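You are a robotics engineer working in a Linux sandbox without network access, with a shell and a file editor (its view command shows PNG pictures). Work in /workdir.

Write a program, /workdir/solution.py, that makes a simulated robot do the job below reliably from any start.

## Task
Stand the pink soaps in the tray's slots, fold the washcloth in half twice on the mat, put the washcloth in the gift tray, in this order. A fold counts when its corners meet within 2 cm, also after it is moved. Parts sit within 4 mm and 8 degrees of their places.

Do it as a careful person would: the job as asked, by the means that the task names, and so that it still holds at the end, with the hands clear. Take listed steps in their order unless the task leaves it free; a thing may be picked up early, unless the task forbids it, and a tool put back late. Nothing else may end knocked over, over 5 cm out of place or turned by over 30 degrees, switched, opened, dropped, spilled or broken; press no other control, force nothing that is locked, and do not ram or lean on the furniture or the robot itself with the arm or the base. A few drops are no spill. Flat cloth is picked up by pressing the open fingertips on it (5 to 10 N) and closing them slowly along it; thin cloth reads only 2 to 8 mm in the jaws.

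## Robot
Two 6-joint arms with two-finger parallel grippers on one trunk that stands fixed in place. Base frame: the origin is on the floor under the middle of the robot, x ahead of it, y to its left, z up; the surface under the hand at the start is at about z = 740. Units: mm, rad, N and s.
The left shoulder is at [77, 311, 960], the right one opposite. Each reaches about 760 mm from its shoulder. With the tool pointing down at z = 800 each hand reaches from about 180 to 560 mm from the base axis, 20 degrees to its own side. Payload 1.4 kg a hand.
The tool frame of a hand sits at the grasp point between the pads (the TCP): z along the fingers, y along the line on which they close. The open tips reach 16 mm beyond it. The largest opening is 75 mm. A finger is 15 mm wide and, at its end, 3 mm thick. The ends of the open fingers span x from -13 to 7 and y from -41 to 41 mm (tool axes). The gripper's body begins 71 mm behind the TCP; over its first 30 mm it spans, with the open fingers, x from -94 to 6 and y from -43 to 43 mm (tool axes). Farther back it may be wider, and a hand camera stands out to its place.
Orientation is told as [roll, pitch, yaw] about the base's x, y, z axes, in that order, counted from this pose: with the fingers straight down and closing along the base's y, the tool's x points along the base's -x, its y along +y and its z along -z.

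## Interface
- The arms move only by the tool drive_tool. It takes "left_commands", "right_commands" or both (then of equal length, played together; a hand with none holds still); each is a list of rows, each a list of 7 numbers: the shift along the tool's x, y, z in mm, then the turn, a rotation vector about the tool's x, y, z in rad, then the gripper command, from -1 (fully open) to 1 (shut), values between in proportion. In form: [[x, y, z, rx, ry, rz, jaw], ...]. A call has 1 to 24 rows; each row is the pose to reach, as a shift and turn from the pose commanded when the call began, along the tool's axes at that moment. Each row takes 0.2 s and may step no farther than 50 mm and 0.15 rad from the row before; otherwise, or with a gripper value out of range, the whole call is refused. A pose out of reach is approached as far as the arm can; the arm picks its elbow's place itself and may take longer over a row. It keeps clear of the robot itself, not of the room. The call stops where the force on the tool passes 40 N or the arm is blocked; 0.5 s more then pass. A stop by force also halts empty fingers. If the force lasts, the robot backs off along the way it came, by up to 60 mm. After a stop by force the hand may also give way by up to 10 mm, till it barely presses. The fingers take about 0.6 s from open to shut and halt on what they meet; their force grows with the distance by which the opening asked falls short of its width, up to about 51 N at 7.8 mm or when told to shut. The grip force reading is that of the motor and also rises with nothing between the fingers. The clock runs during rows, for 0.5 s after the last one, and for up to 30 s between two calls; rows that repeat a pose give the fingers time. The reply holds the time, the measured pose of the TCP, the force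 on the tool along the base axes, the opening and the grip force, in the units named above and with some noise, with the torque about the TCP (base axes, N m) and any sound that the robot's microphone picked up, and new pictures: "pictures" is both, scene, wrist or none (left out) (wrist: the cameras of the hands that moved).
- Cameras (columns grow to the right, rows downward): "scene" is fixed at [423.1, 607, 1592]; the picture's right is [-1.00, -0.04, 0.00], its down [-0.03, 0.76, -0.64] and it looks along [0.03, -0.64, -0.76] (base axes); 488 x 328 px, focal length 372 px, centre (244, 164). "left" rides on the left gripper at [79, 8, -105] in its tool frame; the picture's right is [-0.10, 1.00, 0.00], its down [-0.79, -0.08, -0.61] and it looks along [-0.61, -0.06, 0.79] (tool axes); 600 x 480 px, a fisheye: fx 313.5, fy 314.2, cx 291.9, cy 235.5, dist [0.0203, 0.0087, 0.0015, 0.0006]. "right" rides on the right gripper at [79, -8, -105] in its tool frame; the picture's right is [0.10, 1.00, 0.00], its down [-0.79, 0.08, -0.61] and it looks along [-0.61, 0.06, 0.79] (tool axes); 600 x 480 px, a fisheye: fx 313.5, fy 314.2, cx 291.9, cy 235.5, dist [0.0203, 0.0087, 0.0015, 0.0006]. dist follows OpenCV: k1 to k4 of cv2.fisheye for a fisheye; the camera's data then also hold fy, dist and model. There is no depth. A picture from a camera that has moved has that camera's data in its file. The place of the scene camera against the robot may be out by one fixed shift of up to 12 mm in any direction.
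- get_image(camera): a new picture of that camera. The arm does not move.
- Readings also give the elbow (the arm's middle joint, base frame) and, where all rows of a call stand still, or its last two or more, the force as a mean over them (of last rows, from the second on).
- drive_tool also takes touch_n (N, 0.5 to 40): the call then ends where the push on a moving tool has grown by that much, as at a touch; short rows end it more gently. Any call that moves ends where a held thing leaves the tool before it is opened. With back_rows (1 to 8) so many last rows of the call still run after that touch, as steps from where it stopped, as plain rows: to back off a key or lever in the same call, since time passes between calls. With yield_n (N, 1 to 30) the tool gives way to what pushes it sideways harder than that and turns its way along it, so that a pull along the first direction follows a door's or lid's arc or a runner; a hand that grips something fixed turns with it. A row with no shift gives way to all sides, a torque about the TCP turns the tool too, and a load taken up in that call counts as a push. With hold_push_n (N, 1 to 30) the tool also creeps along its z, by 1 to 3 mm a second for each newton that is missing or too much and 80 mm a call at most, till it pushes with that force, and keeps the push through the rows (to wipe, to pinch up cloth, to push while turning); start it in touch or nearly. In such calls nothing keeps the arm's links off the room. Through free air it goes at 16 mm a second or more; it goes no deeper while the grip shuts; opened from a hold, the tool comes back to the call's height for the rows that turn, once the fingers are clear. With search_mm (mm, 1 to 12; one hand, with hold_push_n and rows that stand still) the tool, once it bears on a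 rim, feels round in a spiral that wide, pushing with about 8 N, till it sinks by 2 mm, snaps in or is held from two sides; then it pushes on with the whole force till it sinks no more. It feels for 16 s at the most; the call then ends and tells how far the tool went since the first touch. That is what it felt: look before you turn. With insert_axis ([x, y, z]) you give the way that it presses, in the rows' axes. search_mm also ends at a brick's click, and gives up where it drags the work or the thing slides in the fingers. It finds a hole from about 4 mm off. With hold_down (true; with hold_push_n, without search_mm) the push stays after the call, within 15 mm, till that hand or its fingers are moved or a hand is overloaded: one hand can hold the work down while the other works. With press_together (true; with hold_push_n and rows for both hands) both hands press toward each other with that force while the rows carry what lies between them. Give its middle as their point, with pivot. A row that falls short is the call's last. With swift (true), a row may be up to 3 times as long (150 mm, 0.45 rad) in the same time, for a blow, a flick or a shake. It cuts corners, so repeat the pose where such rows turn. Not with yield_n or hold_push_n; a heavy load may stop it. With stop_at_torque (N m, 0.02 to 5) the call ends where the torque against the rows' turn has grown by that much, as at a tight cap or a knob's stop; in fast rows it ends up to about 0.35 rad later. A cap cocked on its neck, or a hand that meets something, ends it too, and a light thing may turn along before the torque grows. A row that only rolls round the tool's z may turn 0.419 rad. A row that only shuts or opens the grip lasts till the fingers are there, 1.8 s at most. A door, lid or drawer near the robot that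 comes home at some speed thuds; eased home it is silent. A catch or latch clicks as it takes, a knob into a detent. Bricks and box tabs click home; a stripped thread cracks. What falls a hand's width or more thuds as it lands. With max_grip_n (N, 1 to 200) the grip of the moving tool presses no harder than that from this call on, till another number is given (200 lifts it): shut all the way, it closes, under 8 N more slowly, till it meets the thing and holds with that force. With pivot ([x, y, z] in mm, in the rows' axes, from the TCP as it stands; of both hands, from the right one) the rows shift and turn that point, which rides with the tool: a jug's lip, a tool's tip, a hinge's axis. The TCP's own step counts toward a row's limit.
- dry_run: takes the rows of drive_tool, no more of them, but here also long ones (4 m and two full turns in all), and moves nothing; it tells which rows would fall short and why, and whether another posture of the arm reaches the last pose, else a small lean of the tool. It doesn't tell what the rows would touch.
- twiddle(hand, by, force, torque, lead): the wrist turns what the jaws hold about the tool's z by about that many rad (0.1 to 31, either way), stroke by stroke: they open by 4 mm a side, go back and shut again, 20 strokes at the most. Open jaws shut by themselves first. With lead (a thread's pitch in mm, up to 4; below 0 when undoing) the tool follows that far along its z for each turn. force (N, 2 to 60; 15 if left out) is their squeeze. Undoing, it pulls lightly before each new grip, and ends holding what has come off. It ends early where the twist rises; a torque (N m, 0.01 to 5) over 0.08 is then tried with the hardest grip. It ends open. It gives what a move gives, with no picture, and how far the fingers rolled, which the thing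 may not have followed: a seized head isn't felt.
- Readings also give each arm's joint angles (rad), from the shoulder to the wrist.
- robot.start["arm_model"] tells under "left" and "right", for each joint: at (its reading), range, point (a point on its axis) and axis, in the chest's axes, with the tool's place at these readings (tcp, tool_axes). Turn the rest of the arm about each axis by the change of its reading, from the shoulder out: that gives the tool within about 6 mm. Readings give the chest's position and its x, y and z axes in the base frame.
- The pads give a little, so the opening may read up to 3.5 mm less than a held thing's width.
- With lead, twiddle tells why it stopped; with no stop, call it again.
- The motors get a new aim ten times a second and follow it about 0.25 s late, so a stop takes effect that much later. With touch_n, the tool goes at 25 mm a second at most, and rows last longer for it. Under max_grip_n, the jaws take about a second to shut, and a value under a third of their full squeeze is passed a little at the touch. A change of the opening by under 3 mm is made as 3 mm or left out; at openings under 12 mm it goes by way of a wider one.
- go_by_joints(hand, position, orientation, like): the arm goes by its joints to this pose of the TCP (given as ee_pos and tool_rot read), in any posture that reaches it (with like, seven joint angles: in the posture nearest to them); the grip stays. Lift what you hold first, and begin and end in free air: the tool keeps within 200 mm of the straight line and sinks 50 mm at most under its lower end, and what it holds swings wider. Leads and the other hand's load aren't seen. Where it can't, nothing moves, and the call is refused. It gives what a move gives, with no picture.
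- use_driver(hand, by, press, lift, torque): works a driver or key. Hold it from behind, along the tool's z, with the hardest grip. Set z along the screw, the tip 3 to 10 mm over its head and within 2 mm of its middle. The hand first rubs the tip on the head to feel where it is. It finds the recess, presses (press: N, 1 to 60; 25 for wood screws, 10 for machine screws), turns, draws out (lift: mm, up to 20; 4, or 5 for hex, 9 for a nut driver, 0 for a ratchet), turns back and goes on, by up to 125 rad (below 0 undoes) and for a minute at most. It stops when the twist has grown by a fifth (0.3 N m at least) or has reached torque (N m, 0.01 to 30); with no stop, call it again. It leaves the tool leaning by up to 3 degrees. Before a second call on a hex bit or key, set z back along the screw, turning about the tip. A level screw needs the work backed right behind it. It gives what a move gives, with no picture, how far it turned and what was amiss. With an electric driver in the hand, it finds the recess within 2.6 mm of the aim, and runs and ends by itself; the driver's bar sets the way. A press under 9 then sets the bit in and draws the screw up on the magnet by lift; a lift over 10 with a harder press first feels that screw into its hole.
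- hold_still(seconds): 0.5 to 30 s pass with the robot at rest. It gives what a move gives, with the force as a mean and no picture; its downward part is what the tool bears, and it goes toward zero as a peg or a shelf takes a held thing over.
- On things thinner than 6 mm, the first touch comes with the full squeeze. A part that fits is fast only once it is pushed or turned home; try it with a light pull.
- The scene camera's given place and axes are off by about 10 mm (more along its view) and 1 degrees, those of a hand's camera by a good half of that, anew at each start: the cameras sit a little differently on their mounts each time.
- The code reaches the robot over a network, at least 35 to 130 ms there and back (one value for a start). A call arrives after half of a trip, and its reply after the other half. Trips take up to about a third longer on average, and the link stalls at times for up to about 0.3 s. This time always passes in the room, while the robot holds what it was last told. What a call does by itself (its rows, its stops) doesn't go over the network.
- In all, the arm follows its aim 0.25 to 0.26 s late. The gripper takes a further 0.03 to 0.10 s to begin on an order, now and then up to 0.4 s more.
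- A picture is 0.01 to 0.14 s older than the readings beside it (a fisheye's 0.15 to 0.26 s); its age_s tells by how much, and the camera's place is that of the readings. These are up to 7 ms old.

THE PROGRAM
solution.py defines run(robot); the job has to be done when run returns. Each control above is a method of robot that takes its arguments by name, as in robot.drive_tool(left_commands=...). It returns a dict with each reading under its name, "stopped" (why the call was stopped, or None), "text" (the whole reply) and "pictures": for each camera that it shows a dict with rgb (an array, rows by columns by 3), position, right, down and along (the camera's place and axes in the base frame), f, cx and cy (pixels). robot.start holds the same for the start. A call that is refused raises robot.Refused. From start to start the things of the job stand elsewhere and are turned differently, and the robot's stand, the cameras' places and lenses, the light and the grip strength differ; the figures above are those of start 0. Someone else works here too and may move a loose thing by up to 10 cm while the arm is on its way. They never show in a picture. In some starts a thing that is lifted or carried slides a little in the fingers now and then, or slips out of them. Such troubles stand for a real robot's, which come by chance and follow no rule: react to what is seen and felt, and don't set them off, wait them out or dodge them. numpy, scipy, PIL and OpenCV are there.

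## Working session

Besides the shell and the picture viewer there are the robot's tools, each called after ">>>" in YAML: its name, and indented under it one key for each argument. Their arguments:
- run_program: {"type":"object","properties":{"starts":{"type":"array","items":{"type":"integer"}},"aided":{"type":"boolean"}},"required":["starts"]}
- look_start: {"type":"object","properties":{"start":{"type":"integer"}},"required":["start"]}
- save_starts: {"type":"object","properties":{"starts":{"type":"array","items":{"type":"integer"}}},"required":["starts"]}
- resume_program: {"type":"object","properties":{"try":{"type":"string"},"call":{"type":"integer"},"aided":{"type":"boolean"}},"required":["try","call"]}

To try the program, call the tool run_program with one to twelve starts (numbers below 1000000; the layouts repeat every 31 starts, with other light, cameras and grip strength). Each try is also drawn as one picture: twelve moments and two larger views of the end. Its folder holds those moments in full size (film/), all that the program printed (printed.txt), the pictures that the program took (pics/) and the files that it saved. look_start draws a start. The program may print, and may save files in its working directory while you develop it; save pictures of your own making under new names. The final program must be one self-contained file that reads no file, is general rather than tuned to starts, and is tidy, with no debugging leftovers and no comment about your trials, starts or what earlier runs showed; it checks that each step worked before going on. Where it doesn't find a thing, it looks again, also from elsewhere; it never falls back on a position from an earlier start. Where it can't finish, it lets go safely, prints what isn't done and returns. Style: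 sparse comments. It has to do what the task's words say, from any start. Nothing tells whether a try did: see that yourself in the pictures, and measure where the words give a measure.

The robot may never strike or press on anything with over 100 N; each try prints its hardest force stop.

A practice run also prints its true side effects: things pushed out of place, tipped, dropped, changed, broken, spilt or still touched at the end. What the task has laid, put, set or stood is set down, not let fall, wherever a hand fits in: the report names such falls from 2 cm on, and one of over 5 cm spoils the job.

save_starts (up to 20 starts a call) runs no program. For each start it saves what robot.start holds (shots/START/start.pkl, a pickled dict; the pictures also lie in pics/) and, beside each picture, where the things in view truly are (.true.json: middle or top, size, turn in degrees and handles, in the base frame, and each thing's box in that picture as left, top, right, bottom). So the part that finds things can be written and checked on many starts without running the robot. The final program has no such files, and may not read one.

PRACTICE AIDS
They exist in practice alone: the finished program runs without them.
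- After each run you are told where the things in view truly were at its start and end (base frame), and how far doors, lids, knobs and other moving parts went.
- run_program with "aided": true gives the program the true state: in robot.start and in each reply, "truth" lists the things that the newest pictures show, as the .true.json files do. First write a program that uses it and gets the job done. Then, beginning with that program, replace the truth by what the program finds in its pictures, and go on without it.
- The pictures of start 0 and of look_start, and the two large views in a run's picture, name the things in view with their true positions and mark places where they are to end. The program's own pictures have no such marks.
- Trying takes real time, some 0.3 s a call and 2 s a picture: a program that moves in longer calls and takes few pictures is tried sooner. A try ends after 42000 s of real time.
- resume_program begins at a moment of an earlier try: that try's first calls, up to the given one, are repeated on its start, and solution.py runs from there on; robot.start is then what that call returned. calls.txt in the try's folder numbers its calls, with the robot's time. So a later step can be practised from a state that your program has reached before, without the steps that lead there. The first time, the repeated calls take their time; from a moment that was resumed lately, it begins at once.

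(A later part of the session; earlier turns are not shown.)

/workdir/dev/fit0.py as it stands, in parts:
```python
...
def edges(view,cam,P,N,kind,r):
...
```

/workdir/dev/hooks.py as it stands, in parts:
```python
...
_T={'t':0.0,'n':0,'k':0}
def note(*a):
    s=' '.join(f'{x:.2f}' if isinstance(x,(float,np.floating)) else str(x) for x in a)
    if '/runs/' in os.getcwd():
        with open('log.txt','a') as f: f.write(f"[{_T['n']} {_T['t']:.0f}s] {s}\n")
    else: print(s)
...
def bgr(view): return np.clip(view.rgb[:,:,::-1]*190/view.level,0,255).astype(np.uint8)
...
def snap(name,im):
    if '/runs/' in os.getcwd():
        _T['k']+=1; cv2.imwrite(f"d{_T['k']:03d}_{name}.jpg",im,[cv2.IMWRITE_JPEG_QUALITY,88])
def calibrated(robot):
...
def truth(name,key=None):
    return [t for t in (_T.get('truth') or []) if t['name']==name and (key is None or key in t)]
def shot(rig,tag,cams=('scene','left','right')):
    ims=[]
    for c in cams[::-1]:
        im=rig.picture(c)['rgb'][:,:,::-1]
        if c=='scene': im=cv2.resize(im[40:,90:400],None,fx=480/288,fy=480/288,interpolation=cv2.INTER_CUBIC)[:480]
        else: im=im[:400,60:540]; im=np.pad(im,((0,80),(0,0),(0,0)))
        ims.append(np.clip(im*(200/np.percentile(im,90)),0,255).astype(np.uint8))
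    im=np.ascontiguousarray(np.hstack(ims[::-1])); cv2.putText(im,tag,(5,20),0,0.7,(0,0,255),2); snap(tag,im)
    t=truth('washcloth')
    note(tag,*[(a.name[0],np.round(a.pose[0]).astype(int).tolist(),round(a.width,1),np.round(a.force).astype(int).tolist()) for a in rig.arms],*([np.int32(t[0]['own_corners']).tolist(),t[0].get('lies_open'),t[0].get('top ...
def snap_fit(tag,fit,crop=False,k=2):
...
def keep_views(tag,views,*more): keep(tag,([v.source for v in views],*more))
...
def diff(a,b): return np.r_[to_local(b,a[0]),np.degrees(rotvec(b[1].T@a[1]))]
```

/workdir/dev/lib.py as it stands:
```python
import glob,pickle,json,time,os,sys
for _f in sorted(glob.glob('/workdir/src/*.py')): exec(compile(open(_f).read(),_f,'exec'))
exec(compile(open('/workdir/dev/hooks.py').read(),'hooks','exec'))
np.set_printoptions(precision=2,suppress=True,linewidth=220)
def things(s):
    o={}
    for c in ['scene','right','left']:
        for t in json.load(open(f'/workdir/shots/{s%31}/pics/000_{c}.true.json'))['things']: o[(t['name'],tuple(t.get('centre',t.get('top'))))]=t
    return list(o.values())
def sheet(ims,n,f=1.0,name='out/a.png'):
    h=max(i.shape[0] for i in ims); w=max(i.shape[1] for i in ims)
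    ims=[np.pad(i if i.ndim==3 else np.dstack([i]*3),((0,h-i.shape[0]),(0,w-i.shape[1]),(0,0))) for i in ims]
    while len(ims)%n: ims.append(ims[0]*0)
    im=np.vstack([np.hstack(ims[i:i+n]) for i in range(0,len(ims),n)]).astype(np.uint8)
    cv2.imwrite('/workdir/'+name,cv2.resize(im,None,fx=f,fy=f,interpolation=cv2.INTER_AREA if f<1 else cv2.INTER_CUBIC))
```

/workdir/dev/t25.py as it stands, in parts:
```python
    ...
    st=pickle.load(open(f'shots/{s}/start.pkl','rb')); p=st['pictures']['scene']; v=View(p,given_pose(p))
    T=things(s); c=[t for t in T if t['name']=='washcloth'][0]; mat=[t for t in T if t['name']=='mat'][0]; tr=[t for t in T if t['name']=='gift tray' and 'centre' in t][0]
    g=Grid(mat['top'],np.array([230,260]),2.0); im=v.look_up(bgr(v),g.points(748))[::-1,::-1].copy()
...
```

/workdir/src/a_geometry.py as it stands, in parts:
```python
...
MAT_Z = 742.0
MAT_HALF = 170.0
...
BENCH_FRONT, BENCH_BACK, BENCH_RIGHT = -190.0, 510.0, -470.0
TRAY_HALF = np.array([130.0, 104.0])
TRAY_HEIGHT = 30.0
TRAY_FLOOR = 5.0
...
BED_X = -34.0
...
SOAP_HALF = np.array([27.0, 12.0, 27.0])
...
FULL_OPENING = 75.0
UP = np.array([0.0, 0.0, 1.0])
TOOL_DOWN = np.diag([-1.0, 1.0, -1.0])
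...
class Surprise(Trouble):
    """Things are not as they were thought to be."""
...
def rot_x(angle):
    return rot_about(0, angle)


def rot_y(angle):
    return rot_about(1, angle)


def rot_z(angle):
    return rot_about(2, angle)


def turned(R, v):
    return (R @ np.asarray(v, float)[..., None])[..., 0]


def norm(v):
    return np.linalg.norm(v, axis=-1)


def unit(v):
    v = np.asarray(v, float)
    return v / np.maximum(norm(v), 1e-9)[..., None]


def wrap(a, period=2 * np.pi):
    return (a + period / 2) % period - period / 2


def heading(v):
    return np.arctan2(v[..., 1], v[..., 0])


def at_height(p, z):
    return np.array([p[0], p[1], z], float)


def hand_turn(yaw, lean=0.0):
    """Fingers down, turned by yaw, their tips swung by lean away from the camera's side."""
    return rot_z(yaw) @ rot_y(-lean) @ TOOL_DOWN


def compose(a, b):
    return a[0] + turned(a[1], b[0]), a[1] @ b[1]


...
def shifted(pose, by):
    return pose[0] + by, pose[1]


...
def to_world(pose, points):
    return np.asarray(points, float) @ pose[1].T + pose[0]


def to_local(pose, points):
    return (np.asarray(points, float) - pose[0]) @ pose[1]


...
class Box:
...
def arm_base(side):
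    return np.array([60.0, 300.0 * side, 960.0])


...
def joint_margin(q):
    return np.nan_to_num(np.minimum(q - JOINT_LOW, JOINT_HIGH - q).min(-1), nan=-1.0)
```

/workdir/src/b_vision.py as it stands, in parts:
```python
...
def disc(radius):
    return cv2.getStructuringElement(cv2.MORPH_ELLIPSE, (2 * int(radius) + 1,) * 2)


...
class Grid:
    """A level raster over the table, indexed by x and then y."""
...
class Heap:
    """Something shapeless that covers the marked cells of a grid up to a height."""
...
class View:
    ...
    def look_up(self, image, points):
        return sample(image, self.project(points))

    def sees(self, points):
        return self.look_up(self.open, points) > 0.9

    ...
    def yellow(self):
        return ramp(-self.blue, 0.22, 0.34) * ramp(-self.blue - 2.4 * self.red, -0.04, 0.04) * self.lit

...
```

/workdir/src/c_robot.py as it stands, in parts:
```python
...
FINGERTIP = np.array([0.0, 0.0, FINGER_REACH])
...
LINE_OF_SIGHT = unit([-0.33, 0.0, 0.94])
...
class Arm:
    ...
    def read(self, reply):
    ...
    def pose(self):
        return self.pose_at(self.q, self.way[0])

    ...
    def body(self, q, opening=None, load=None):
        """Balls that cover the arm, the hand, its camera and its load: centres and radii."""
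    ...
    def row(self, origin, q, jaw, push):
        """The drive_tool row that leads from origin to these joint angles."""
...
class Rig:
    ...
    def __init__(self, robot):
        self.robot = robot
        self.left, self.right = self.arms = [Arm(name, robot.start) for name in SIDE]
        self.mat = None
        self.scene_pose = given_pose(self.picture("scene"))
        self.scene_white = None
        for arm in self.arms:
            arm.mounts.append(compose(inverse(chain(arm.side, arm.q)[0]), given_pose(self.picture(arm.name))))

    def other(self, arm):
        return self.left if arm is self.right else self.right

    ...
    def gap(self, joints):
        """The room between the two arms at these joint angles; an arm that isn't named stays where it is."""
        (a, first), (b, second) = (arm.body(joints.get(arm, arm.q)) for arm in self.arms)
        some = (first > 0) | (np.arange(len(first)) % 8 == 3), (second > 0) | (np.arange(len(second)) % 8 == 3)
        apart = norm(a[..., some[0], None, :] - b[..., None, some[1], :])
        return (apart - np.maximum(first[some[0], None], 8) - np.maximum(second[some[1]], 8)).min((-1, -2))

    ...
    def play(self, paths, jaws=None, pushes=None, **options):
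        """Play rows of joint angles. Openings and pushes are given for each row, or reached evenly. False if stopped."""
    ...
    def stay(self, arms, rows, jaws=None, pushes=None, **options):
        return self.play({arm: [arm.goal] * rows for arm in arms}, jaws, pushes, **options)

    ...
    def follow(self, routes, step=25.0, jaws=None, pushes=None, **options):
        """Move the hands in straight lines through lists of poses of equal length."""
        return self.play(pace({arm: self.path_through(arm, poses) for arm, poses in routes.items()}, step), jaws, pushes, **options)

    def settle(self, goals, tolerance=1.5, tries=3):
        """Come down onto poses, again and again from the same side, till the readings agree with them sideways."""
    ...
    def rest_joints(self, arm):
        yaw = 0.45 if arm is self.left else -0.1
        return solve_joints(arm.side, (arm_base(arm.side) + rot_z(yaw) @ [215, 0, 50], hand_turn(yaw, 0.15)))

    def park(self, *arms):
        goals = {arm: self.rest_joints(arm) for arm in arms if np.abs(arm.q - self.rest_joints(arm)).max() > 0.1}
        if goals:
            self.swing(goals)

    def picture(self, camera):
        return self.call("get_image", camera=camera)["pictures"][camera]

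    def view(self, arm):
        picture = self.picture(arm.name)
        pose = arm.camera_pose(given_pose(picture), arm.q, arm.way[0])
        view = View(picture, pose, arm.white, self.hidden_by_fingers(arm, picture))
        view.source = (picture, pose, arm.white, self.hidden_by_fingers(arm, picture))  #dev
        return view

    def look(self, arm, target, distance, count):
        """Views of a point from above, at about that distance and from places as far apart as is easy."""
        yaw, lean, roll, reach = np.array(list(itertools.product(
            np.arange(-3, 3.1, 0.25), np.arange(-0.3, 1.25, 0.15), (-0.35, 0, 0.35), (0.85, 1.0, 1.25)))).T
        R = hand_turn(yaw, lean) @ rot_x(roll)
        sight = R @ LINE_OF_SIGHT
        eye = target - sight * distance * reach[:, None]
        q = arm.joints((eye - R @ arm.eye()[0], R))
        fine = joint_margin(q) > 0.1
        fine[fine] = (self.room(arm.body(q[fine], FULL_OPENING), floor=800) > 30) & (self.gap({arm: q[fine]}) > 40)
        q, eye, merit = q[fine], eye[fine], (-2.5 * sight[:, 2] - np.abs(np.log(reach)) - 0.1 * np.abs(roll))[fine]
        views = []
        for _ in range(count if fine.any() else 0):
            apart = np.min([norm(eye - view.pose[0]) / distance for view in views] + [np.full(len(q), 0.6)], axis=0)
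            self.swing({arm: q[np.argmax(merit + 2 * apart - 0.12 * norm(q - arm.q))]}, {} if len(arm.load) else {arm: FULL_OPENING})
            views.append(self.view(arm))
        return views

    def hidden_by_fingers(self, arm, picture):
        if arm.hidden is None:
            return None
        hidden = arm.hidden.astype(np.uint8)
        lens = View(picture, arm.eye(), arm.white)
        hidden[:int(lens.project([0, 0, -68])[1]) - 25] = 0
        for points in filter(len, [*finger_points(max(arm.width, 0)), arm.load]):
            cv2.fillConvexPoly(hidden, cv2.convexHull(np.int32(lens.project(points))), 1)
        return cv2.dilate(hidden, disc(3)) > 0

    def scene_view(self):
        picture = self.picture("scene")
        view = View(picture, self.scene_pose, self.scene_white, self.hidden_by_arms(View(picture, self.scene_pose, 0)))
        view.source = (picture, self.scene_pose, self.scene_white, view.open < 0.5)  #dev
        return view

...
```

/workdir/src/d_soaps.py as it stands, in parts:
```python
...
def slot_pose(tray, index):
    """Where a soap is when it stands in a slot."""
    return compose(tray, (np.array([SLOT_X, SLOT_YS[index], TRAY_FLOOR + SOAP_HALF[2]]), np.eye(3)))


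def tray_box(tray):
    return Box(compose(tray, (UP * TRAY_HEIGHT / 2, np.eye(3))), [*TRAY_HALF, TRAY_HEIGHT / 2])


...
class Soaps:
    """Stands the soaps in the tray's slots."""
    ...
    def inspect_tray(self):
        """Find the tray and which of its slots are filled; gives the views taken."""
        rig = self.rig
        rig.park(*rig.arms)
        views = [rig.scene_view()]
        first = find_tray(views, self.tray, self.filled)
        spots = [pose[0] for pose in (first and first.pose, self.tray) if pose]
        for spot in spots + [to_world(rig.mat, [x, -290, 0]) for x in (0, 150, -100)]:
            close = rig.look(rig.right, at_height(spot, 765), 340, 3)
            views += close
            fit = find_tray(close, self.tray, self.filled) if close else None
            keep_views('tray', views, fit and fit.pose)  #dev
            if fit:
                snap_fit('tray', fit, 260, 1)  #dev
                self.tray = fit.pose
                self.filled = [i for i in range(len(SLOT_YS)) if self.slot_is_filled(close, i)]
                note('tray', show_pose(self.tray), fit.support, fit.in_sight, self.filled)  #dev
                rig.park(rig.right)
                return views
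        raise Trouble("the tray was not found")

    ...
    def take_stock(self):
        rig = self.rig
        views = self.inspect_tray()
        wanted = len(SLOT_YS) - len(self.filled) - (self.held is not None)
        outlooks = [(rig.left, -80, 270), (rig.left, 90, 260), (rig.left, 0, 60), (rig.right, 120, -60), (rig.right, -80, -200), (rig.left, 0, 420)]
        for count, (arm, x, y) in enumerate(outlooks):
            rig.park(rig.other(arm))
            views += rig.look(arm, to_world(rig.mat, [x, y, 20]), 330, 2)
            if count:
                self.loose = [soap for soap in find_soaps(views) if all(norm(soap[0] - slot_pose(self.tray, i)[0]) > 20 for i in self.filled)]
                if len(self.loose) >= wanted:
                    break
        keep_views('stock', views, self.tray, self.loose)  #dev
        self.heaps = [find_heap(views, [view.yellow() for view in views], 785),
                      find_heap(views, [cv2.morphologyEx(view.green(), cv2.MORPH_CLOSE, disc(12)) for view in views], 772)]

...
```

View /workdir/out/a.png

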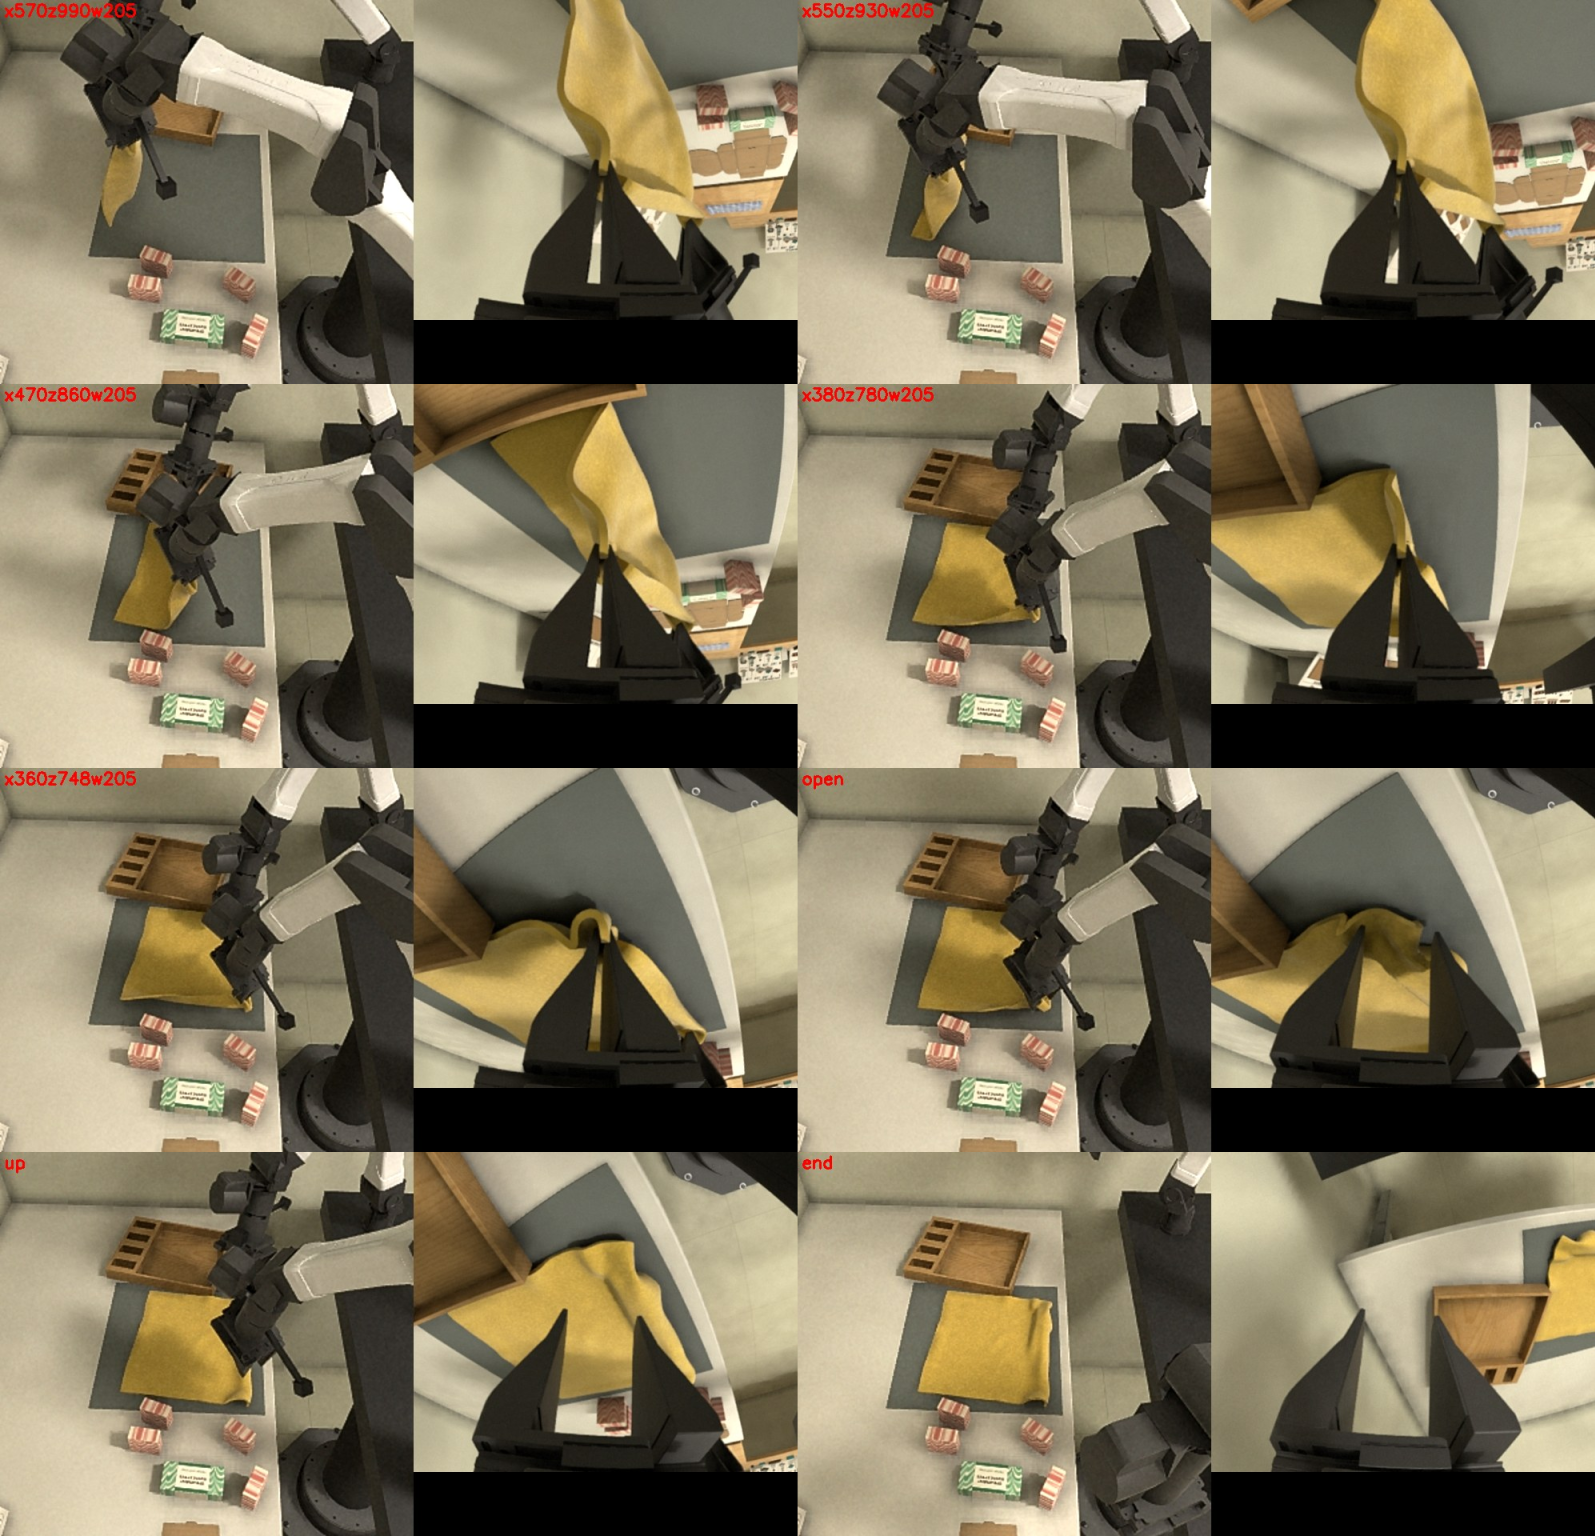

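```bash
cd /workdir; cat > src/e_cloth_sight.py <<'E'
# ---------------------------------------------------------------- seeing the cloth
# A frame of the cloth is [x, y, heading, hand]; hand is 1, or -1 where its y axis is mirrored.
# A stop of the fingers is [x, y, z, the heading along which they close].

CLOTH_HALF = 137.75
LAYER = 6.0


def direction(angle):
    return np.stack([np.cos(angle), np.sin(angle)], -1)


def placed(frames, stops, z=MAT_Z):
    """Stops that are given in the cloth's frame, in the base frame; for one frame or many."""
    x, y, turn, hand = np.moveaxis(np.asarray(frames, float), -1, 0)[..., None]
    a, b, height, closing = np.asarray(stops, float).T
    c, s = np.cos(turn), np.sin(turn)
    return np.stack(np.broadcast_arrays(x + c * a - s * hand * b, y + s * a + c * hand * b, z + height, turn + hand * closing), -1)


def moved(frames, along=0.0, across=0.0, turn=0.0, hand=1):
    """Frames shifted along their own axes, turned and mirrored."""
    stop = placed(frames, [[along, across, 0, turn]])[..., 0, :]
    return np.stack([stop[..., 0], stop[..., 1], stop[..., 3], np.asarray(frames)[..., 3] * hand], -1)


def rim(half, step=8.0, inset=10.0):
    """Stops round a rectangle, heading out of it; and for each the side that it is on."""
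    stops = []
    for side in range(4):
        out, reach, span = direction(side * np.pi / 2), half[side % 2], half[1 - side % 2] - inset
        stops += [[*(reach * out + t * out[::-1] * [-1, 1]), 0, side * np.pi / 2] for t in np.linspace(-span, span, int(2 * span / step) + 1)]
    return np.array(stops), np.round(np.array(stops)[:, 3] / (np.pi / 2)).astype(int)


class Outline:
    """The cloth as seen from above in some views, at the height of its edges."""

    def __init__(self, views, near, z):
        self.grid, self.z = Grid(near, np.array([320, 320]), 1.25), z
        points = self.grid.points(z)
        seen = np.array([view.look_up(view.open, points) for view in views]) > 0.99
        share = np.where(seen, [view.look_up(view.yellow(), points) for view in views], 1).min(0) * seen.any(0)
        labels, count = ndimage.label(cv2.morphologyEx((share > 0.5).astype(np.uint8), cv2.MORPH_OPEN, disc(2)))
        if count == 0:
            raise Surprise("the washcloth was not found")
        self.mask = ndimage.binary_fill_holes(labels == np.bincount(labels.ravel())[1:].argmax() + 1)
        self.depth = ndimage.distance_transform_edt(self.mask) * self.grid.step
        self.area = self.mask.sum() * self.grid.step ** 2
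        self.centre = self.grid.xy[self.mask].mean(0)
        contour = max(cv2.findContours(self.mask.astype(np.uint8), cv2.RETR_EXTERNAL, cv2.CHAIN_APPROX_NONE)[0], key=len)[:, 0, ::-1]
        self.whole = ndimage.minimum_filter(seen.any(0), 7, mode="constant")[tuple(contour.T)].mean() > 0.99
        contour = ndimage.gaussian_filter1d(self.grid.place(contour), 1.5, axis=0, mode="wrap")
        length = np.r_[0, np.cumsum(norm(np.diff(contour, axis=0)))]
        self.contour = np.array([np.interp(np.arange(0, length[-1]), length, axis) for axis in contour.T]).T

    def beyond(self, stops, reach=30.0):
        """How far beyond each stop, along its heading, the cloth ends."""
        steps = np.arange(0.25 - reach, reach, 0.5)[:, None]
        return 0.5 * self.grid.read(self.mask, stops[:, None, :2] + steps * direction(stops[:, 3])[:, None]).sum(1) - reach

    def fit(self, frame, stops):
        """The frame in which the stops lie on the outline, and how far that is from each."""
        slopes = np.c_[direction(stops[:, 3]), stops[:, 0] * np.sin(stops[:, 3]) - stops[:, 1] * np.cos(stops[:, 3])]
        for scale in (20, 10, 5, 3, 2, 2):
            miss = self.beyond(placed(frame, stops))
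            weights = 1 / np.sqrt(1 + (miss / scale) ** 2)
            frame = moved(frame, *np.linalg.lstsq(slopes * weights[:, None], miss * weights, rcond=1e-4)[0])
        return frame, self.beyond(placed(frame, stops))

    def bounding_frame(self):
        centre, _, turn = cv2.minAreaRect(self.contour.astype(np.float32))
        return np.array([*centre, np.radians(turn), 1])

    def corners(self):
        """What may be corners of the cloth: place, heading into the cloth and doubt, the likeliest first."""
        def chord(first, last):
            return np.roll(self.contour, -last, axis=0) - np.roll(self.contour, -first, axis=0)

        def between(a, b):
            return np.abs(wrap(heading(a) - heading(b)))

        ahead, behind = unit(chord(6, 26)), unit(chord(-6, -26))
        inward = unit(ahead + behind)
        bend = sum(between(chord(6 * s, 20 * s), chord(20 * s, 42 * s)) for s in (1, -1))
        blunt = np.abs(between(chord(0, 9), chord(0, -9)) - between(ahead, behind))
        doubt = 2 * np.abs(between(ahead, behind) - np.pi / 2) + 0.7 * bend + 1.5 * blunt
        doubt[self.grid.read(self.depth, self.contour + 25 * inward) < 9] = np.inf
        best = np.nonzero((doubt == ndimage.minimum_filter1d(doubt, 61, mode="wrap")) & (doubt < 3.5))[0]
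        return [(self.contour[i], heading(inward[i]), doubt[i]) for i in best[np.argsort(doubt[best])]]

    def agrees_with(self, view):
        """Whether a later view shows the cloth in the same place."""
        points = self.grid.points(self.z)
        there = (self.depth > 8) & view.sees(points)
        return there.sum() < 300 or view.look_up(np.maximum(view.yellow(), 1 - view.lit), points)[there].mean() > 0.93


E
cat > src/f_cloth_plan.py <<'E'
# ---------------------------------------------------------------- planning the hands' ways with the cloth

LEANS = np.radians(np.arange(-20, 61, 10))


class Grip:
    """A way of taking cloth. The fingers are set down `opening` apart, press with `force` and shut on `layers`.

    With a tilt, the outer finger stands lower, on the mat, and sweeps the cloth's end up to the inner one.
    The hand may take so many `turns` about the vertical, and `stiffness` is the cost of twisting what it holds.
    """

    def __init__(self, opening, force, tilt, layers, turns=2, stiffness=8.0):
        self.opening, self.force, self.tilt, self.layers = opening, force, tilt, layers
        self.turn, self.lean = np.array(list(itertools.product(np.arange(turns) * 2 * np.pi / turns, LEANS))).T
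        self.change = stiffness * (3 * wrap(self.turn - self.turn[:, None]) ** 2 + (self.lean - self.lean[:, None]) ** 2)

    def postures(self, stops):
        """For each way of holding the hand, the stops as rows of x, y, z, yaw, lean and roll."""
        x, y, z, closing = np.moveaxis(stops, -1, 0)[..., None, :]
        turn, lean = self.turn[:, None], self.lean[:, None]
        return np.stack(np.broadcast_arrays(x, y, z, closing + turn - np.pi / 2, lean, -self.tilt * np.cos(turn)), -1)

    def opened(self, row, width):
        """The row from which the fingers, at that width, shut onto the given one."""
        if not self.tilt:
            return row
        out = -np.sign(row[5]) * direction(row[3] + np.pi / 2)
        return row + np.r_[out * (max(width, 8) / 2 - 4), np.sin(self.tilt) * max(width, 8) / 2, 0, 0, 0]


CORNER_GRIP = Grip(45, 7, 0.0, 1, turns=12, stiffness=0.08)
EDGE_GRIP = Grip(45, 7, 0.0, 1)
END_GRIP = Grip(62, 8, 0.14, 2)
STACK_GRIP = Grip(75, 10, 0.2, 4)


def fingers_at(rows):
    """The tool's poses with the lowest edge of the shut fingertips at these rows."""
    R = rot_z(rows[..., 3]) @ rot_x(rows[..., 5]) @ rot_y(-rows[..., 4]) @ TOOL_DOWN
    return rows[..., :3] - turned(R, FINGERTIP) + 7.5 * np.abs(R[..., 2:, 0]) * UP, R


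def raised(row, by):
    return row + np.r_[by * UP, 0, 0, 0]


def in_between(rows, count=4):
    marks = np.linspace(0, len(rows) - 1, count * (len(rows) - 1) + 1)
    return np.array([np.interp(marks, np.arange(len(rows)), column) for column in rows.T]).T


class Task:
    """What one hand is to do: take the cloth and lift it through some stops, then lead it through others."""

    def __init__(self, arm, grip, take, lead):
        self.arm, self.grip = arm, grip
        self.take, self.lead = grip.postures(take), grip.postures(lead)
        self.take_costs, self.lead_costs = self.strain(self.take), self.strain(self.lead)

    def strain(self, rows):
        margin = self.arm.margin(fingers_at(rows)).min(-1)
        return np.where(margin > 0.06, 0.5 * self.grip.lean ** 2 + 4 * np.maximum(0.35 - margin, 0), np.inf)

    def cost(self):
        return ((self.take_costs[..., :, None] + self.grip.change).min(-2) + self.lead_costs).min(-1)

    def routes(self, rig, things, count):
        """The easiest routes that are in reach and clear of things: cost, rows and joint angles."""
        arm, grip, found = self.arm, self.grip, []
        costs = self.take_costs[:, None] + grip.change + self.lead_costs
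        for _ in range(12 * count):
            take, lead = np.unravel_index(costs.argmin(), costs.shape)
            if len(found) == count or costs[take, lead] > 6:
                break
            rows = np.vstack([self.take[take], self.lead[lead]])
            bearing = np.unwrap(heading(rows[:, :2] - arm_base(arm.side)[:2]))
            rows[:, 3] = bearing + wrap(rows[:, 3] - bearing)
            start = grip.opened(rows[0], grip.opening)
            q = arm.joints(fingers_at(np.vstack([raised(start, 70), start, in_between(rows), raised(rows[-1], 70)])))
            fine = joint_margin(q) > 0.03
            if fine.all():
                centres, radii = arm.body(q, grip.opening)
                fine = rig.room((centres + np.where(radii > 0, 0, 18)[:, None] * UP, radii), things) > 4
                fine &= rig.room((centres, radii), things, floor=0) > 4
            if fine.all():
                found.append((costs[take, lead], rows, q))
                costs[np.ix_(grip.turn == grip.turn[take], grip.turn == grip.turn[lead])] += 0.3
            if not fine[:2].all():
                costs[take] = np.inf
            if not fine[-4:].all():
                costs[:, lead] = np.inf
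            costs[take, lead] = np.inf
        return found


def plan_tasks(rig, tasks, things):
    """The easiest routes for one hand or for two at once: their cost and each arm's rows; None if there are none."""
    choices = [task.routes(rig, things, 1 if len(tasks) == 1 else 8) for task in tasks]
    for choice in sorted(itertools.product(*choices), key=lambda routes: sum(route[0] for route in routes)):
        joints = {task.arm: route[2] for task, route in zip(tasks, choice)}
        if rig.gap({**{arm: rig.rest_joints(arm) for arm in rig.arms}, **joints}).min() > 22:
            return sum(route[0] for route in choice), {task.arm: route[1] for task, route in zip(tasks, choice)}
    return None


def best_plan(rig, options, costs, tasks_for, things, tries=25):
    """Of the cheapest options, the first that the hands can carry out: the option and their rows; None if none."""
    for index in np.argsort(costs)[:tries]:
        plan = plan_tasks(rig, tasks_for(options[index]), things) if np.isfinite(costs[index]) else None
        if plan:
            note('  plan', options[index], 'cost', costs[index], plan[0], [(a.name, np.degrees(r[[0, -1], 3:5]).round().tolist()) for a, r in plan[1].items()])  #dev
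            return options[index], plan[1]
    return None


def corner_stops(corner, lift):
    place, inward, _ = corner
    return placed([*place, inward, 1], [[30, 0, 0, 0], [30, 0, lift, 0]])


def spreading(arm, corner, flat):
    """A corner's way while the cloth is hung up by two and laid out along the frame's x axis."""
    way = [(-92, 104, 275), (-86, 104, 190), (-10, 104, 118), (80, 106, 40), (112, 110, 14)]
    return Task(arm, CORNER_GRIP, corner_stops(corner, 110), placed(flat, [(x, arm.side * y, z, -arm.side * 0.75 * np.pi) for x, y, z in way]))


def dragging(arm, corner, frame, lift):
    """The way of a part of the cloth by which one hand draws the rest along the frame's x axis."""
    way = [(130 - lift, lift), (140 - 0.5 * lift, 0.5 * lift), (150, 14)]
    return Task(arm, CORNER_GRIP, corner_stops(corner, min(lift, 110)), placed(frame, [(x, 0, z, np.pi) for x, z in way]))


def first_fold(arm, flat, half):
    """Lifted by the ends of its middle line, the cloth hangs doubled; it is laid along the frame's x axis."""
    y = arm.side * (CLOTH_HALF - 18)
    way = [(-57, 150), (-47, 115), (-17, 90), (33, 50), (58, 12)]
    return Task(arm, EDGE_GRIP, placed(flat, [(-FIRST_FOLD_OFFSET, y, z, 0) for z in (0, 150)]), placed(half, [(x, y, z, 0) for x, z in way]))


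def second_fold(arm, half):
    """The end on the frame's y axis is carried over in an arc onto the other."""
    arc = [(4 + 86 * np.cos(t), 86 * np.sin(t)) for t in np.radians([25, 55, 90, 125, 150])]
    stops = placed(half, [(-8, y, z, np.pi / 2) for y, z in [(CLOTH_HALF - 44, 0)] + arc + [(-SECOND_FOLD_LANDING, 26)]])
    return Task(arm, END_GRIP, stops[..., :2, :], stops[..., 2:, :])


def into_tray(arm, quarter, bed, z):
    """The stack hangs from the end with its corners, which is on the frame's -y side, and is laid into the tray."""
    take = placed(quarter, [(-13, y, height, -np.pi / 2) for y, height in ((-12, 0), (-6, 50), (14, 150))])
    lead = placed(bed, [(-13, y, height, -np.pi / 2) for y, height in ((55, 147), (45, 100), (15, 60), (-20, 25), (-20, 8))], z)
    return Task(arm, STACK_GRIP, take, lead)


FIRST_FOLD_OFFSET = 4.0
SECOND_FOLD_LANDING = 89.0


E
cat > src/g_cloth.py <<'E'
# ---------------------------------------------------------------- the cloth

FLAT, HALF, QUARTER = np.array([1, 1]) * CLOTH_HALF, np.array([0.5, 1]) * CLOTH_HALF, np.array([0.5, 0.5]) * CLOTH_HALF


class Washcloth:
    """Spreads the washcloth, folds it twice and lays it in the tray."""

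    def __init__(self, rig, soaps):
        self.rig, self.soaps = rig, soaps
        self.random = np.random.default_rng(0)

    def things(self):
        tray = self.soaps.tray
        walls = [((x, 0), (3, TRAY_HALF[1])) for x in (-127, 59)] + [((0, y), (TRAY_HALF[0], 3)) for y in (-101, 101)] + [((93, 0), (37, TRAY_HALF[1]))]
        boxes = [Box(compose(tray, (np.array([*middle, TRAY_HEIGHT / 2]), np.eye(3))), [*half, TRAY_HEIGHT / 2]) for middle, half in walls]
        return boxes + self.soaps.heaps[1:] + [Box(slot_pose(tray, i), SOAP_HALF) for i in self.soaps.filled]

    def look(self, near, radius, z):
        """The cloth's outline; it is sought within a radius of a place, then wherever it seems to be."""
        rig = self.rig
        for attempt in range(4):
            if near is None or attempt == 2:
                rig.park(*rig.arms)
                near = Outline([rig.scene_view()], rig.mat[0], z).centre
            arm = min(rig.arms, key=lambda arm: norm(near - arm_base(arm.side)[:2]) - 60 * (arm is rig.right))
            rig.park(rig.other(arm))
            views = rig.look(arm, at_height(near, z), 170 + radius, 3, radius)
            outline = Outline(views, near, z)
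            keep_views('cloth', views, near, z, truth('washcloth'), rig.mat, self.soaps.tray)  #dev
            note('look', arm.name, outline.centre, int(outline.area), outline.whole, [c[2] for c in outline.corners()], cloth_truth(rig))  #dev
            snap_outline(outline, views)  #dev
            if outline.whole:
                break
            near, radius = outline.centre, min(radius + 40, 220)
        return outline

    def room_for(self, frames, half):
        """For a rectangle in each frame: how far it keeps from other things and the bench's ends, and how far it is off the mat."""
        points = placed(frames, np.vstack([rim(half, 30, 0)[0], np.zeros(4)]))[..., :3]
        x, y, _ = np.moveaxis(to_local(self.rig.mat, points), -1, 0)
        gaps = [thing.gap(points + 8 * UP) for thing in [tray_box(self.soaps.tray)] + self.soaps.heaps[1:]]
        room = np.min(gaps + [x - BENCH_FRONT + 18, y - BENCH_RIGHT], axis=0).min(-1)
        return room, np.maximum(np.maximum(np.abs(x), np.abs(y)) - MAT_HALF, 0).max(-1)

    def places(self, half, reach, step):
        """Frames on and about the mat in which a rectangle has room, and what speaks against each."""
        span = np.arange(-reach, reach + 1, step)
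        x, y, turn = np.array(list(itertools.product(span, span, np.arange(24) * np.pi / 12))).T
        frames = np.c_[to_world(self.rig.mat, np.c_[x, y, 0 * x])[:, :2], turn + heading(self.rig.mat[1][:, 0]), np.ones(len(x))]
        room, off_mat = self.room_for(frames, half)
        return frames[room > 15], (np.maximum(45 - room, 0) / 15)[room > 15], off_mat[room > 15]

    def plan_spreading(self, corners):
        """Lay the cloth out by two corners, where it can then be folded."""
        rig = self.rig
        frames, cramped, off_mat = self.places(FLAT, 140, 20)
        keep = np.argsort(cramped + off_mat / 40)[:500]
        frames, costs = np.vstack([frames[keep], moved(frames[keep], hand=-1)]), np.tile((cramped + off_mat / 40)[keep], 2)
        costs += sum(first_fold(arm, frames, frames).take_costs.min(-1) for arm in rig.arms)
        frames, costs = frames[np.argsort(costs)[:300]], np.sort(costs)[:300]
        plans = []
        for pair in (corners, corners[::-1]):
            def tasks(flat):
                return [spreading(arm, corner, flat) for arm, corner in zip(rig.arms, pair)]

            swing = np.abs(wrap(heading(pair[0][0] - pair[1][0]) - frames[:, 2] - frames[:, 3] * np.pi / 2))
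            plans.append((costs + sum(task.cost() for task in tasks(frames)) + np.where(swing < 2, 0.2 * swing, np.inf), tasks, pair))
        for total, tasks, pair in sorted(plans, key=lambda plan: plan[0].min()):
            plan = best_plan(rig, frames, total, lambda flat: [spreading(arm, corner, flat) for arm, corner in zip(rig.arms, pair)], self.things(), 8)
            if plan:
                return plan
        return None

    def plan_dragging(self, corner, outline, lift):
        """Draw the cloth onto the mat by one corner."""
        frames, cramped, off_mat = self.places(np.array([160, 100]), 80, 20)
        away = np.abs(wrap(frames[:, 2] - heading(corner[0] - outline.centre)))
        costs = cramped + off_mat / 40 + 0.6 * away + self.random.uniform(0, 0.5, len(frames))
        frames, costs = frames[np.argsort(costs)[:300]], np.sort(costs)[:300]
        options = np.vstack([np.c_[frames, np.full(len(frames), i)] for i in (0, 1)])
        costs = np.concatenate([costs + dragging(arm, corner, frames, lift).cost() for arm in self.rig.arms])
        return best_plan(self.rig, options, costs, lambda option: [dragging(self.rig.arms[int(option[4])], corner, option[:4], lift)], self.things())

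    def beds(self, hand):
        """The frames in which the folded cloth fits into the tray."""
        tray = self.soaps.tray
        centre = to_world(tray, [BED_X, 0, 0])[:2]
        askew = np.tile([0, -0.12, 0.12], 4)
        turns = heading(tray[1][:, 0]) + np.repeat(np.arange(4), 3) * np.pi / 2 + askew
        return np.array([[*centre, turn, hand] for turn in turns]), 4 * np.abs(askew)

    def bed_z(self):
        return self.soaps.tray[0][2] + TRAY_FLOOR

    def finishing_costs(self, halves):
        """What it costs to make the second fold in these frames with each arm, and to put the cloth in the tray."""
        rig, costs = self.rig, np.zeros(len(halves))
        for hand in (-1, 1):
            some = halves[:, 3] == hand
            if some.any():
                beds, askew = self.beds(hand)
                quarters = moved(halves[some], across=-CLOTH_HALF / 2)
                costs[some] = (into_tray(rig.right, quarters[:, None], beds, self.bed_z()).cost() + askew).min(-1)
        return np.array([costs + second_fold(arm, halves).cost() for arm in rig.arms])

    def plan_first_fold(self, flats):
        rig = self.rig
        frames, cramped, off_mat = self.places(HALF, 100, 20)
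        keep = np.argsort(cramped + off_mat / 10)[:700]
        frames, costs = frames[keep], (cramped + off_mat / 10)[keep]
        costs += np.min([self.finishing_costs(moved(frames, hand=hand)).min(0) for hand in (-1, 1)], axis=0)
        options, totals = [], []
        for flat in flats:
            halves = moved(frames, hand=flat[3])
            swing = np.abs(wrap(halves[:, 2] - flat[2]))
            options.append(np.c_[halves, np.tile(flat, (len(halves), 1))])
            totals.append(costs + sum(first_fold(arm, flat, halves).cost() for arm in rig.arms) + np.where(swing < 1, 0.5 * swing, np.inf)
                          + norm(halves[:, :2] - flat[:2]) / 300)
        return best_plan(rig, np.vstack(options), np.concatenate(totals), lambda o: [first_fold(arm, o[4:], o[:4]) for arm in rig.arms], self.things())

    def plan_second_fold(self, half):
        halves = np.array([half, moved(half, hand=-1)])
        options = np.array([[*frame, i] for i in (0, 1) for frame in halves])
        return best_plan(self.rig, options, self.finishing_costs(halves).ravel(), lambda o: [second_fold(self.rig.arms[int(o[4])], o[:4])], self.things())

    def plan_into_tray(self, quarter):
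        arm = self.rig.right
        beds, askew = self.beds(quarter[3])
        costs = into_tray(arm, quarter, beds, self.bed_z()).cost() + askew
        return best_plan(self.rig, beds, costs, lambda bed: [into_tray(arm, quarter, bed, self.bed_z())], self.things())

    def take(self, grip, routes, outline):
        """Press the open fingers on the cloth at the start of their routes and shut them."""
        rig, arms = self.rig, list(routes)

        def poses(width, height=0.0):
            return {arm: fingers_at(raised(grip.opened(routes[arm][0], width), height)) for arm in arms}

        rig.park(*[arm for arm in rig.arms if arm not in routes])
        rig.swing({arm: arm.joints(pose) for arm, pose in poses(grip.opening, 70).items()}, {arm: grip.opening for arm in arms})
        if outline and not all(outline.agrees_with(rig.view(arm)) for arm in arms):
            raise Surprise("the washcloth is no longer where it was")
        rig.settle(poses(grip.opening, 10 + LAYER * grip.layers), 1.5)
        rig.follow({arm: [pose] for arm, pose in poses(grip.opening, 2).items()}, 12)
        press = {arm: -grip.force * UP for arm in arms}
        rig.stay(arms, 2, pushes=press, max_grip_n=200)
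        note('pressed', *[(arm.tip - fingers_at(grip.opened(routes[arm][0], grip.opening))[0] - arm.pose[1] @ FINGERTIP, arm.force) for arm in arms])  #dev
        widths = [*np.linspace(grip.opening, 14, 4)[1:], 0, 0]
        if not rig.play({arm: [arm.joints(poses(width)[arm], arm.way[0]) for width in widths] for arm in arms}, {arm: widths for arm in arms}):
            rig.stay(arms, 3, {arm: [0] * 3 for arm in arms}, {arm: -0.5 * grip.force * UP for arm in arms})
        note('shut', *[(arm.width, arm.tip - poses(0)[arm][0] - arm.pose[1] @ FINGERTIP) for arm in arms], cloth_truth(rig))  #dev
        if min(arm.width for arm in arms) < 1.8:
            self.let_go(arms, grip.opening)
            raise Surprise("the fingers missed the washcloth")

    def lead(self, routes, step=20.0):
        """Follow the routes to their ends, whether or not the cloth keeps up."""
        rig = self.rig
        rig.stay(list(routes), 1, pushes={arm: np.zeros(3) for arm in routes})
        ahead = {arm: in_between(rows, 3)[1:] for arm, rows in routes.items()}
        for _ in range(4):
            if rig.follow({arm: zip(*fingers_at(rows)) for arm, rows in ahead.items()}, step):
                break
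            reached = np.argmin(sum(norm(rows[:, :3] - arm.tip) for arm, rows in ahead.items()))
            ahead = {arm: rows[min(reached + 1, len(rows) - 1):] for arm, rows in ahead.items()}
        note('led', *[(arm.width, arm.tip - routes[arm][-1, :3]) for arm in routes], cloth_truth(rig))  #dev

    def let_go(self, arms, opening):
        rig = self.rig
        rig.stay(arms, 3, {arm: [opening] * 3 for arm in arms}, {arm: np.zeros(3) for arm in arms})
        rig.follow({arm: [shifted(arm.target, 70 * UP)] for arm in arms})

    def handle(self, grip, routes, outline, opening=45):
        self.take(grip, routes, outline)
        self.lead(routes)
        self.let_go(list(routes), opening)


E
python3 - <<'E'
s=open('/workdir/src/c_robot.py').read()
i=s.index("    def look(self, arm, target, distance, count):"); j=s.index("    def hidden_by_fingers")
s=s[:i]+'''    def look(self, arm, target, distance, count, radius=0.0):
        """Views from above of all within a radius of a point, at about that distance and from places well apart."""
        random = np.random.default_rng(len(arm.mounts))
        yaw, lean, roll, reach, x, y = random.uniform([-np.pi, -0.4, -0.4, 0.8, -0.6, -0.6], [np.pi, 1.2, 0.4, 1.25, 0.6, 0.6], (6000, 6)).T
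        R = hand_turn(yaw, lean) @ rot_x(roll)
        eye = target + radius * np.c_[x, y, 0 * x] - R @ LINE_OF_SIGHT * distance * reach[:, None]
        q = arm.joints((eye - R @ arm.eye()[0], R))
        fine = joint_margin(q) > 0.1
        fine[fine] = (self.room(arm.body(q[fine], FULL_OPENING), floor=800) > 30) & (self.gap({arm: q[fine]}) > 40)
        ring = np.arange(12) * np.pi / 6
        rays = target + radius * np.c_[np.cos(ring), np.sin(ring), 0 * ring] - eye[fine, None]
        across, aside, ahead = np.moveaxis(unit(rays) @ R[fine], -1, 0)
        in_sight = (across < 0.03) & (np.abs(aside) < 0.62) & ((across > -0.5) | ((np.abs(aside) > 0.3) & (across > -0.62)))
        worth = in_sight * -unit(rays)[..., 2] * np.minimum(distance / norm(rays), 1) ** 0.5
        q, eye, seen, views = q[fine], eye[fine], np.zeros(len(ring)), []
        for _ in range(count if fine.any() else 0):
            apart = np.min([norm(eye - view.pose[0]) / distance for view in views] + [np.full(len(q), 0.6)], axis=0)
            need = 0.35 ** seen
            best = np.argmax(3 * worth @ need / need.sum() + (1 if radius else 2) * apart - 0.12 * norm(q - arm.q))
            self.swing({arm: q[best]}, {} if len(arm.load) else {arm: FULL_OPENING})
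            seen += in_sight[best]
            views.append(self.view(arm))
        return views

'''+s[j:]
s=s.replace("np.random.default_rng(len(arm.mounts))","np.random.default_rng(self.looks)").replace("        yaw, lean, roll, reach, x, y = random","        self.looks += 1\n        yaw, lean, roll, reach, x, y = random").replace("        self.mat = None\n        self.scene_pose","        self.mat, self.looks = None, 0\n        self.scene_pose")
open('/workdir/src/c_robot.py','w').write(s)
s=open('/workdir/src/d_soaps.py').read()
s=s.replace("rig.look(rig.right, at_height(spot, 765), 340, 3)","rig.look(rig.right, at_height(spot, 765), 320, 3, 140)").replace("to_world(rig.mat, [x, y, 20]), 330, 2)","to_world(rig.mat, [x, y, 20]), 330, 2, 110)")
open('/workdir/src/d_soaps.py','w').write(s)
E
cat >> dev/hooks.py <<'E'
_MATS=[[x,y,0] for x in (388,438,488) for y in (-90,-40,10)]+[[423,-338,0],[387,-303,0]]
def true_corners(rig,fresh=True):
    if not _T.get('truth'): return None
    if fresh: rig.picture('scene')
    t=truth('washcloth')
    if not t: return None
    off=at_height(rig.mat[0]-min(_MATS,key=lambda p:norm(p-at_height(rig.mat[0],0))),0)
    return np.array(t[0]['own_corners'])+off
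def cloth_truth(rig):
    C=true_corners(rig)
    if C is None: return ''
    fr=_T.get('frame')
    if fr is not None:
        D=C[:,:2]-fr[:2]; u=direction(fr[2]); C=np.c_[D@u,fr[3]*(D@(u[::-1]*[-1,1])),C[:,2]]
    return 'C '+' '.join('(%.0f,%.0f,%.0f)'%(c[0],c[1],c[2]-MAT_Z) for c in C)+' span %.0f'%max(norm((a-b)[:2]) for a in C for b in C)
def outline_picture(o,views):
    pts=o.grid.points(o.z); ims=[]
    for v in views:
        im=np.ascontiguousarray(v.look_up(bgr(v),pts))
        cv2.polylines(im,[np.int32((o.contour-o.grid.origin)/o.grid.step)[:,::-1]],True,(255,0,0),1)
        for p,h,d in o.corners():
            a=np.int32((p-o.grid.origin)/o.grid.step)[::-1]; cv2.circle(im,tuple(map(int,a)),4,(0,0,255),1)
        im=np.ascontiguousarray(im[::-1,::-1])
        for p,h,d in o.corners():
            a=np.array(o.grid.shape)[::-1]-np.int32((p-o.grid.origin)/o.grid.step)[::-1]; cv2.putText(im,'%.1f'%d,(int(a[0])+5,int(a[1])),0,0.5,(0,0,255),1)
        ims.append(im[66:-66,66:-66])
    return np.hstack(ims)
def snap_outline(o,views): snap('outline',outline_picture(o,views))
def resumed(robot):
    rig,mat=calibrated(robot); soaps=Soaps(rig); key='/workdir/ck/tray_%s.pkl'%('_'.join('%.1f'%v for v in rig.scene_pose[0]))
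    if os.path.exists(key): soaps.tray,soaps.filled,soaps.heaps=pickle.load(open(key,'rb'))
    else:
        t=[x for x in robot.start['truth'] if x['name']=='gift tray'][0]
        turn=[v for k,v in t.items() if 'turn' in k or 'yaw' in k][0]
        soaps.tray=(np.array(t.get('centre',t.get('top')),float),rot_z(np.radians(turn))); soaps.filled=[0,1,2,3]
        soaps.take_stock(); pickle.dump((soaps.tray,soaps.filled,[h.__dict__|{'grid':h.grid.__dict__} for h in soaps.heaps]),open(key,'wb'))
    for i,h in enumerate(soaps.heaps):
        if isinstance(h,dict):
            g=Grid.__new__(Grid); g.__dict__.update(h['grid']); soaps.heaps[i]=Heap(g,h['mask'],h['top'])
    return rig,Washcloth(rig,soaps)
E
python3 -c "
exec(open('/workdir/dev/lib.py').read())
for t in things(0)[:30]:
    if t['name'] in ('gift tray','washcloth','banded soap bar','mat'): print(t)
"; ls ck
```

```text
{'name': 'gift tray', 'centre': [533.0, -296.0, 756.0], 'size': [260.0, 208.0, 30.0], 'yaw': -12.0, 'tilt': 1, 'foot_top_z': [740.0, 772.0], 'box': [-71, 236, 37, 338]}
{'name': 'washcloth', 'centre': [441.0, -27.0, 760.0], 'corners': [[518.0, -118.0, 767.0], [516.0, -23.0, 752.0], [392.0, 100.0, 747.0], [309.0, -40.0, 754.0]], 'top_z': 798.0, 'own_corners': [[454.0, -25.0, 745.0], [529.0, -109.0, 745.0], [321.0, -20.0, 745.0], [446.0, 112.0, 746.0]], 'lies_open': 0.4, 'box': [-14, 180, 90, 303]}
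{'name': 'mat', 'top': [488.0, -40.0, 742.0], 'size': [340.0, 340.0], 'yaw': -90.0}
{'name': 'gift tray', 'top': [500.0, -289.0, 746.0], 'size': [180.0, 196.0], 'yaw': -12.0}
{'name': 'banded soap bar', 'centre': [448.0, 270.0, 755.0], 'size': [105.0, 51.0, 30.0], 'yaw': -4.0, 'tilt': 0, 'foot_top_z': [740.0, 770.0], 'box': [141, 215, 187, 268]}
cal_423.1_607.0_1592.0.pkl
tour12.pkl
tour15.pkl
tour4.pkl
```

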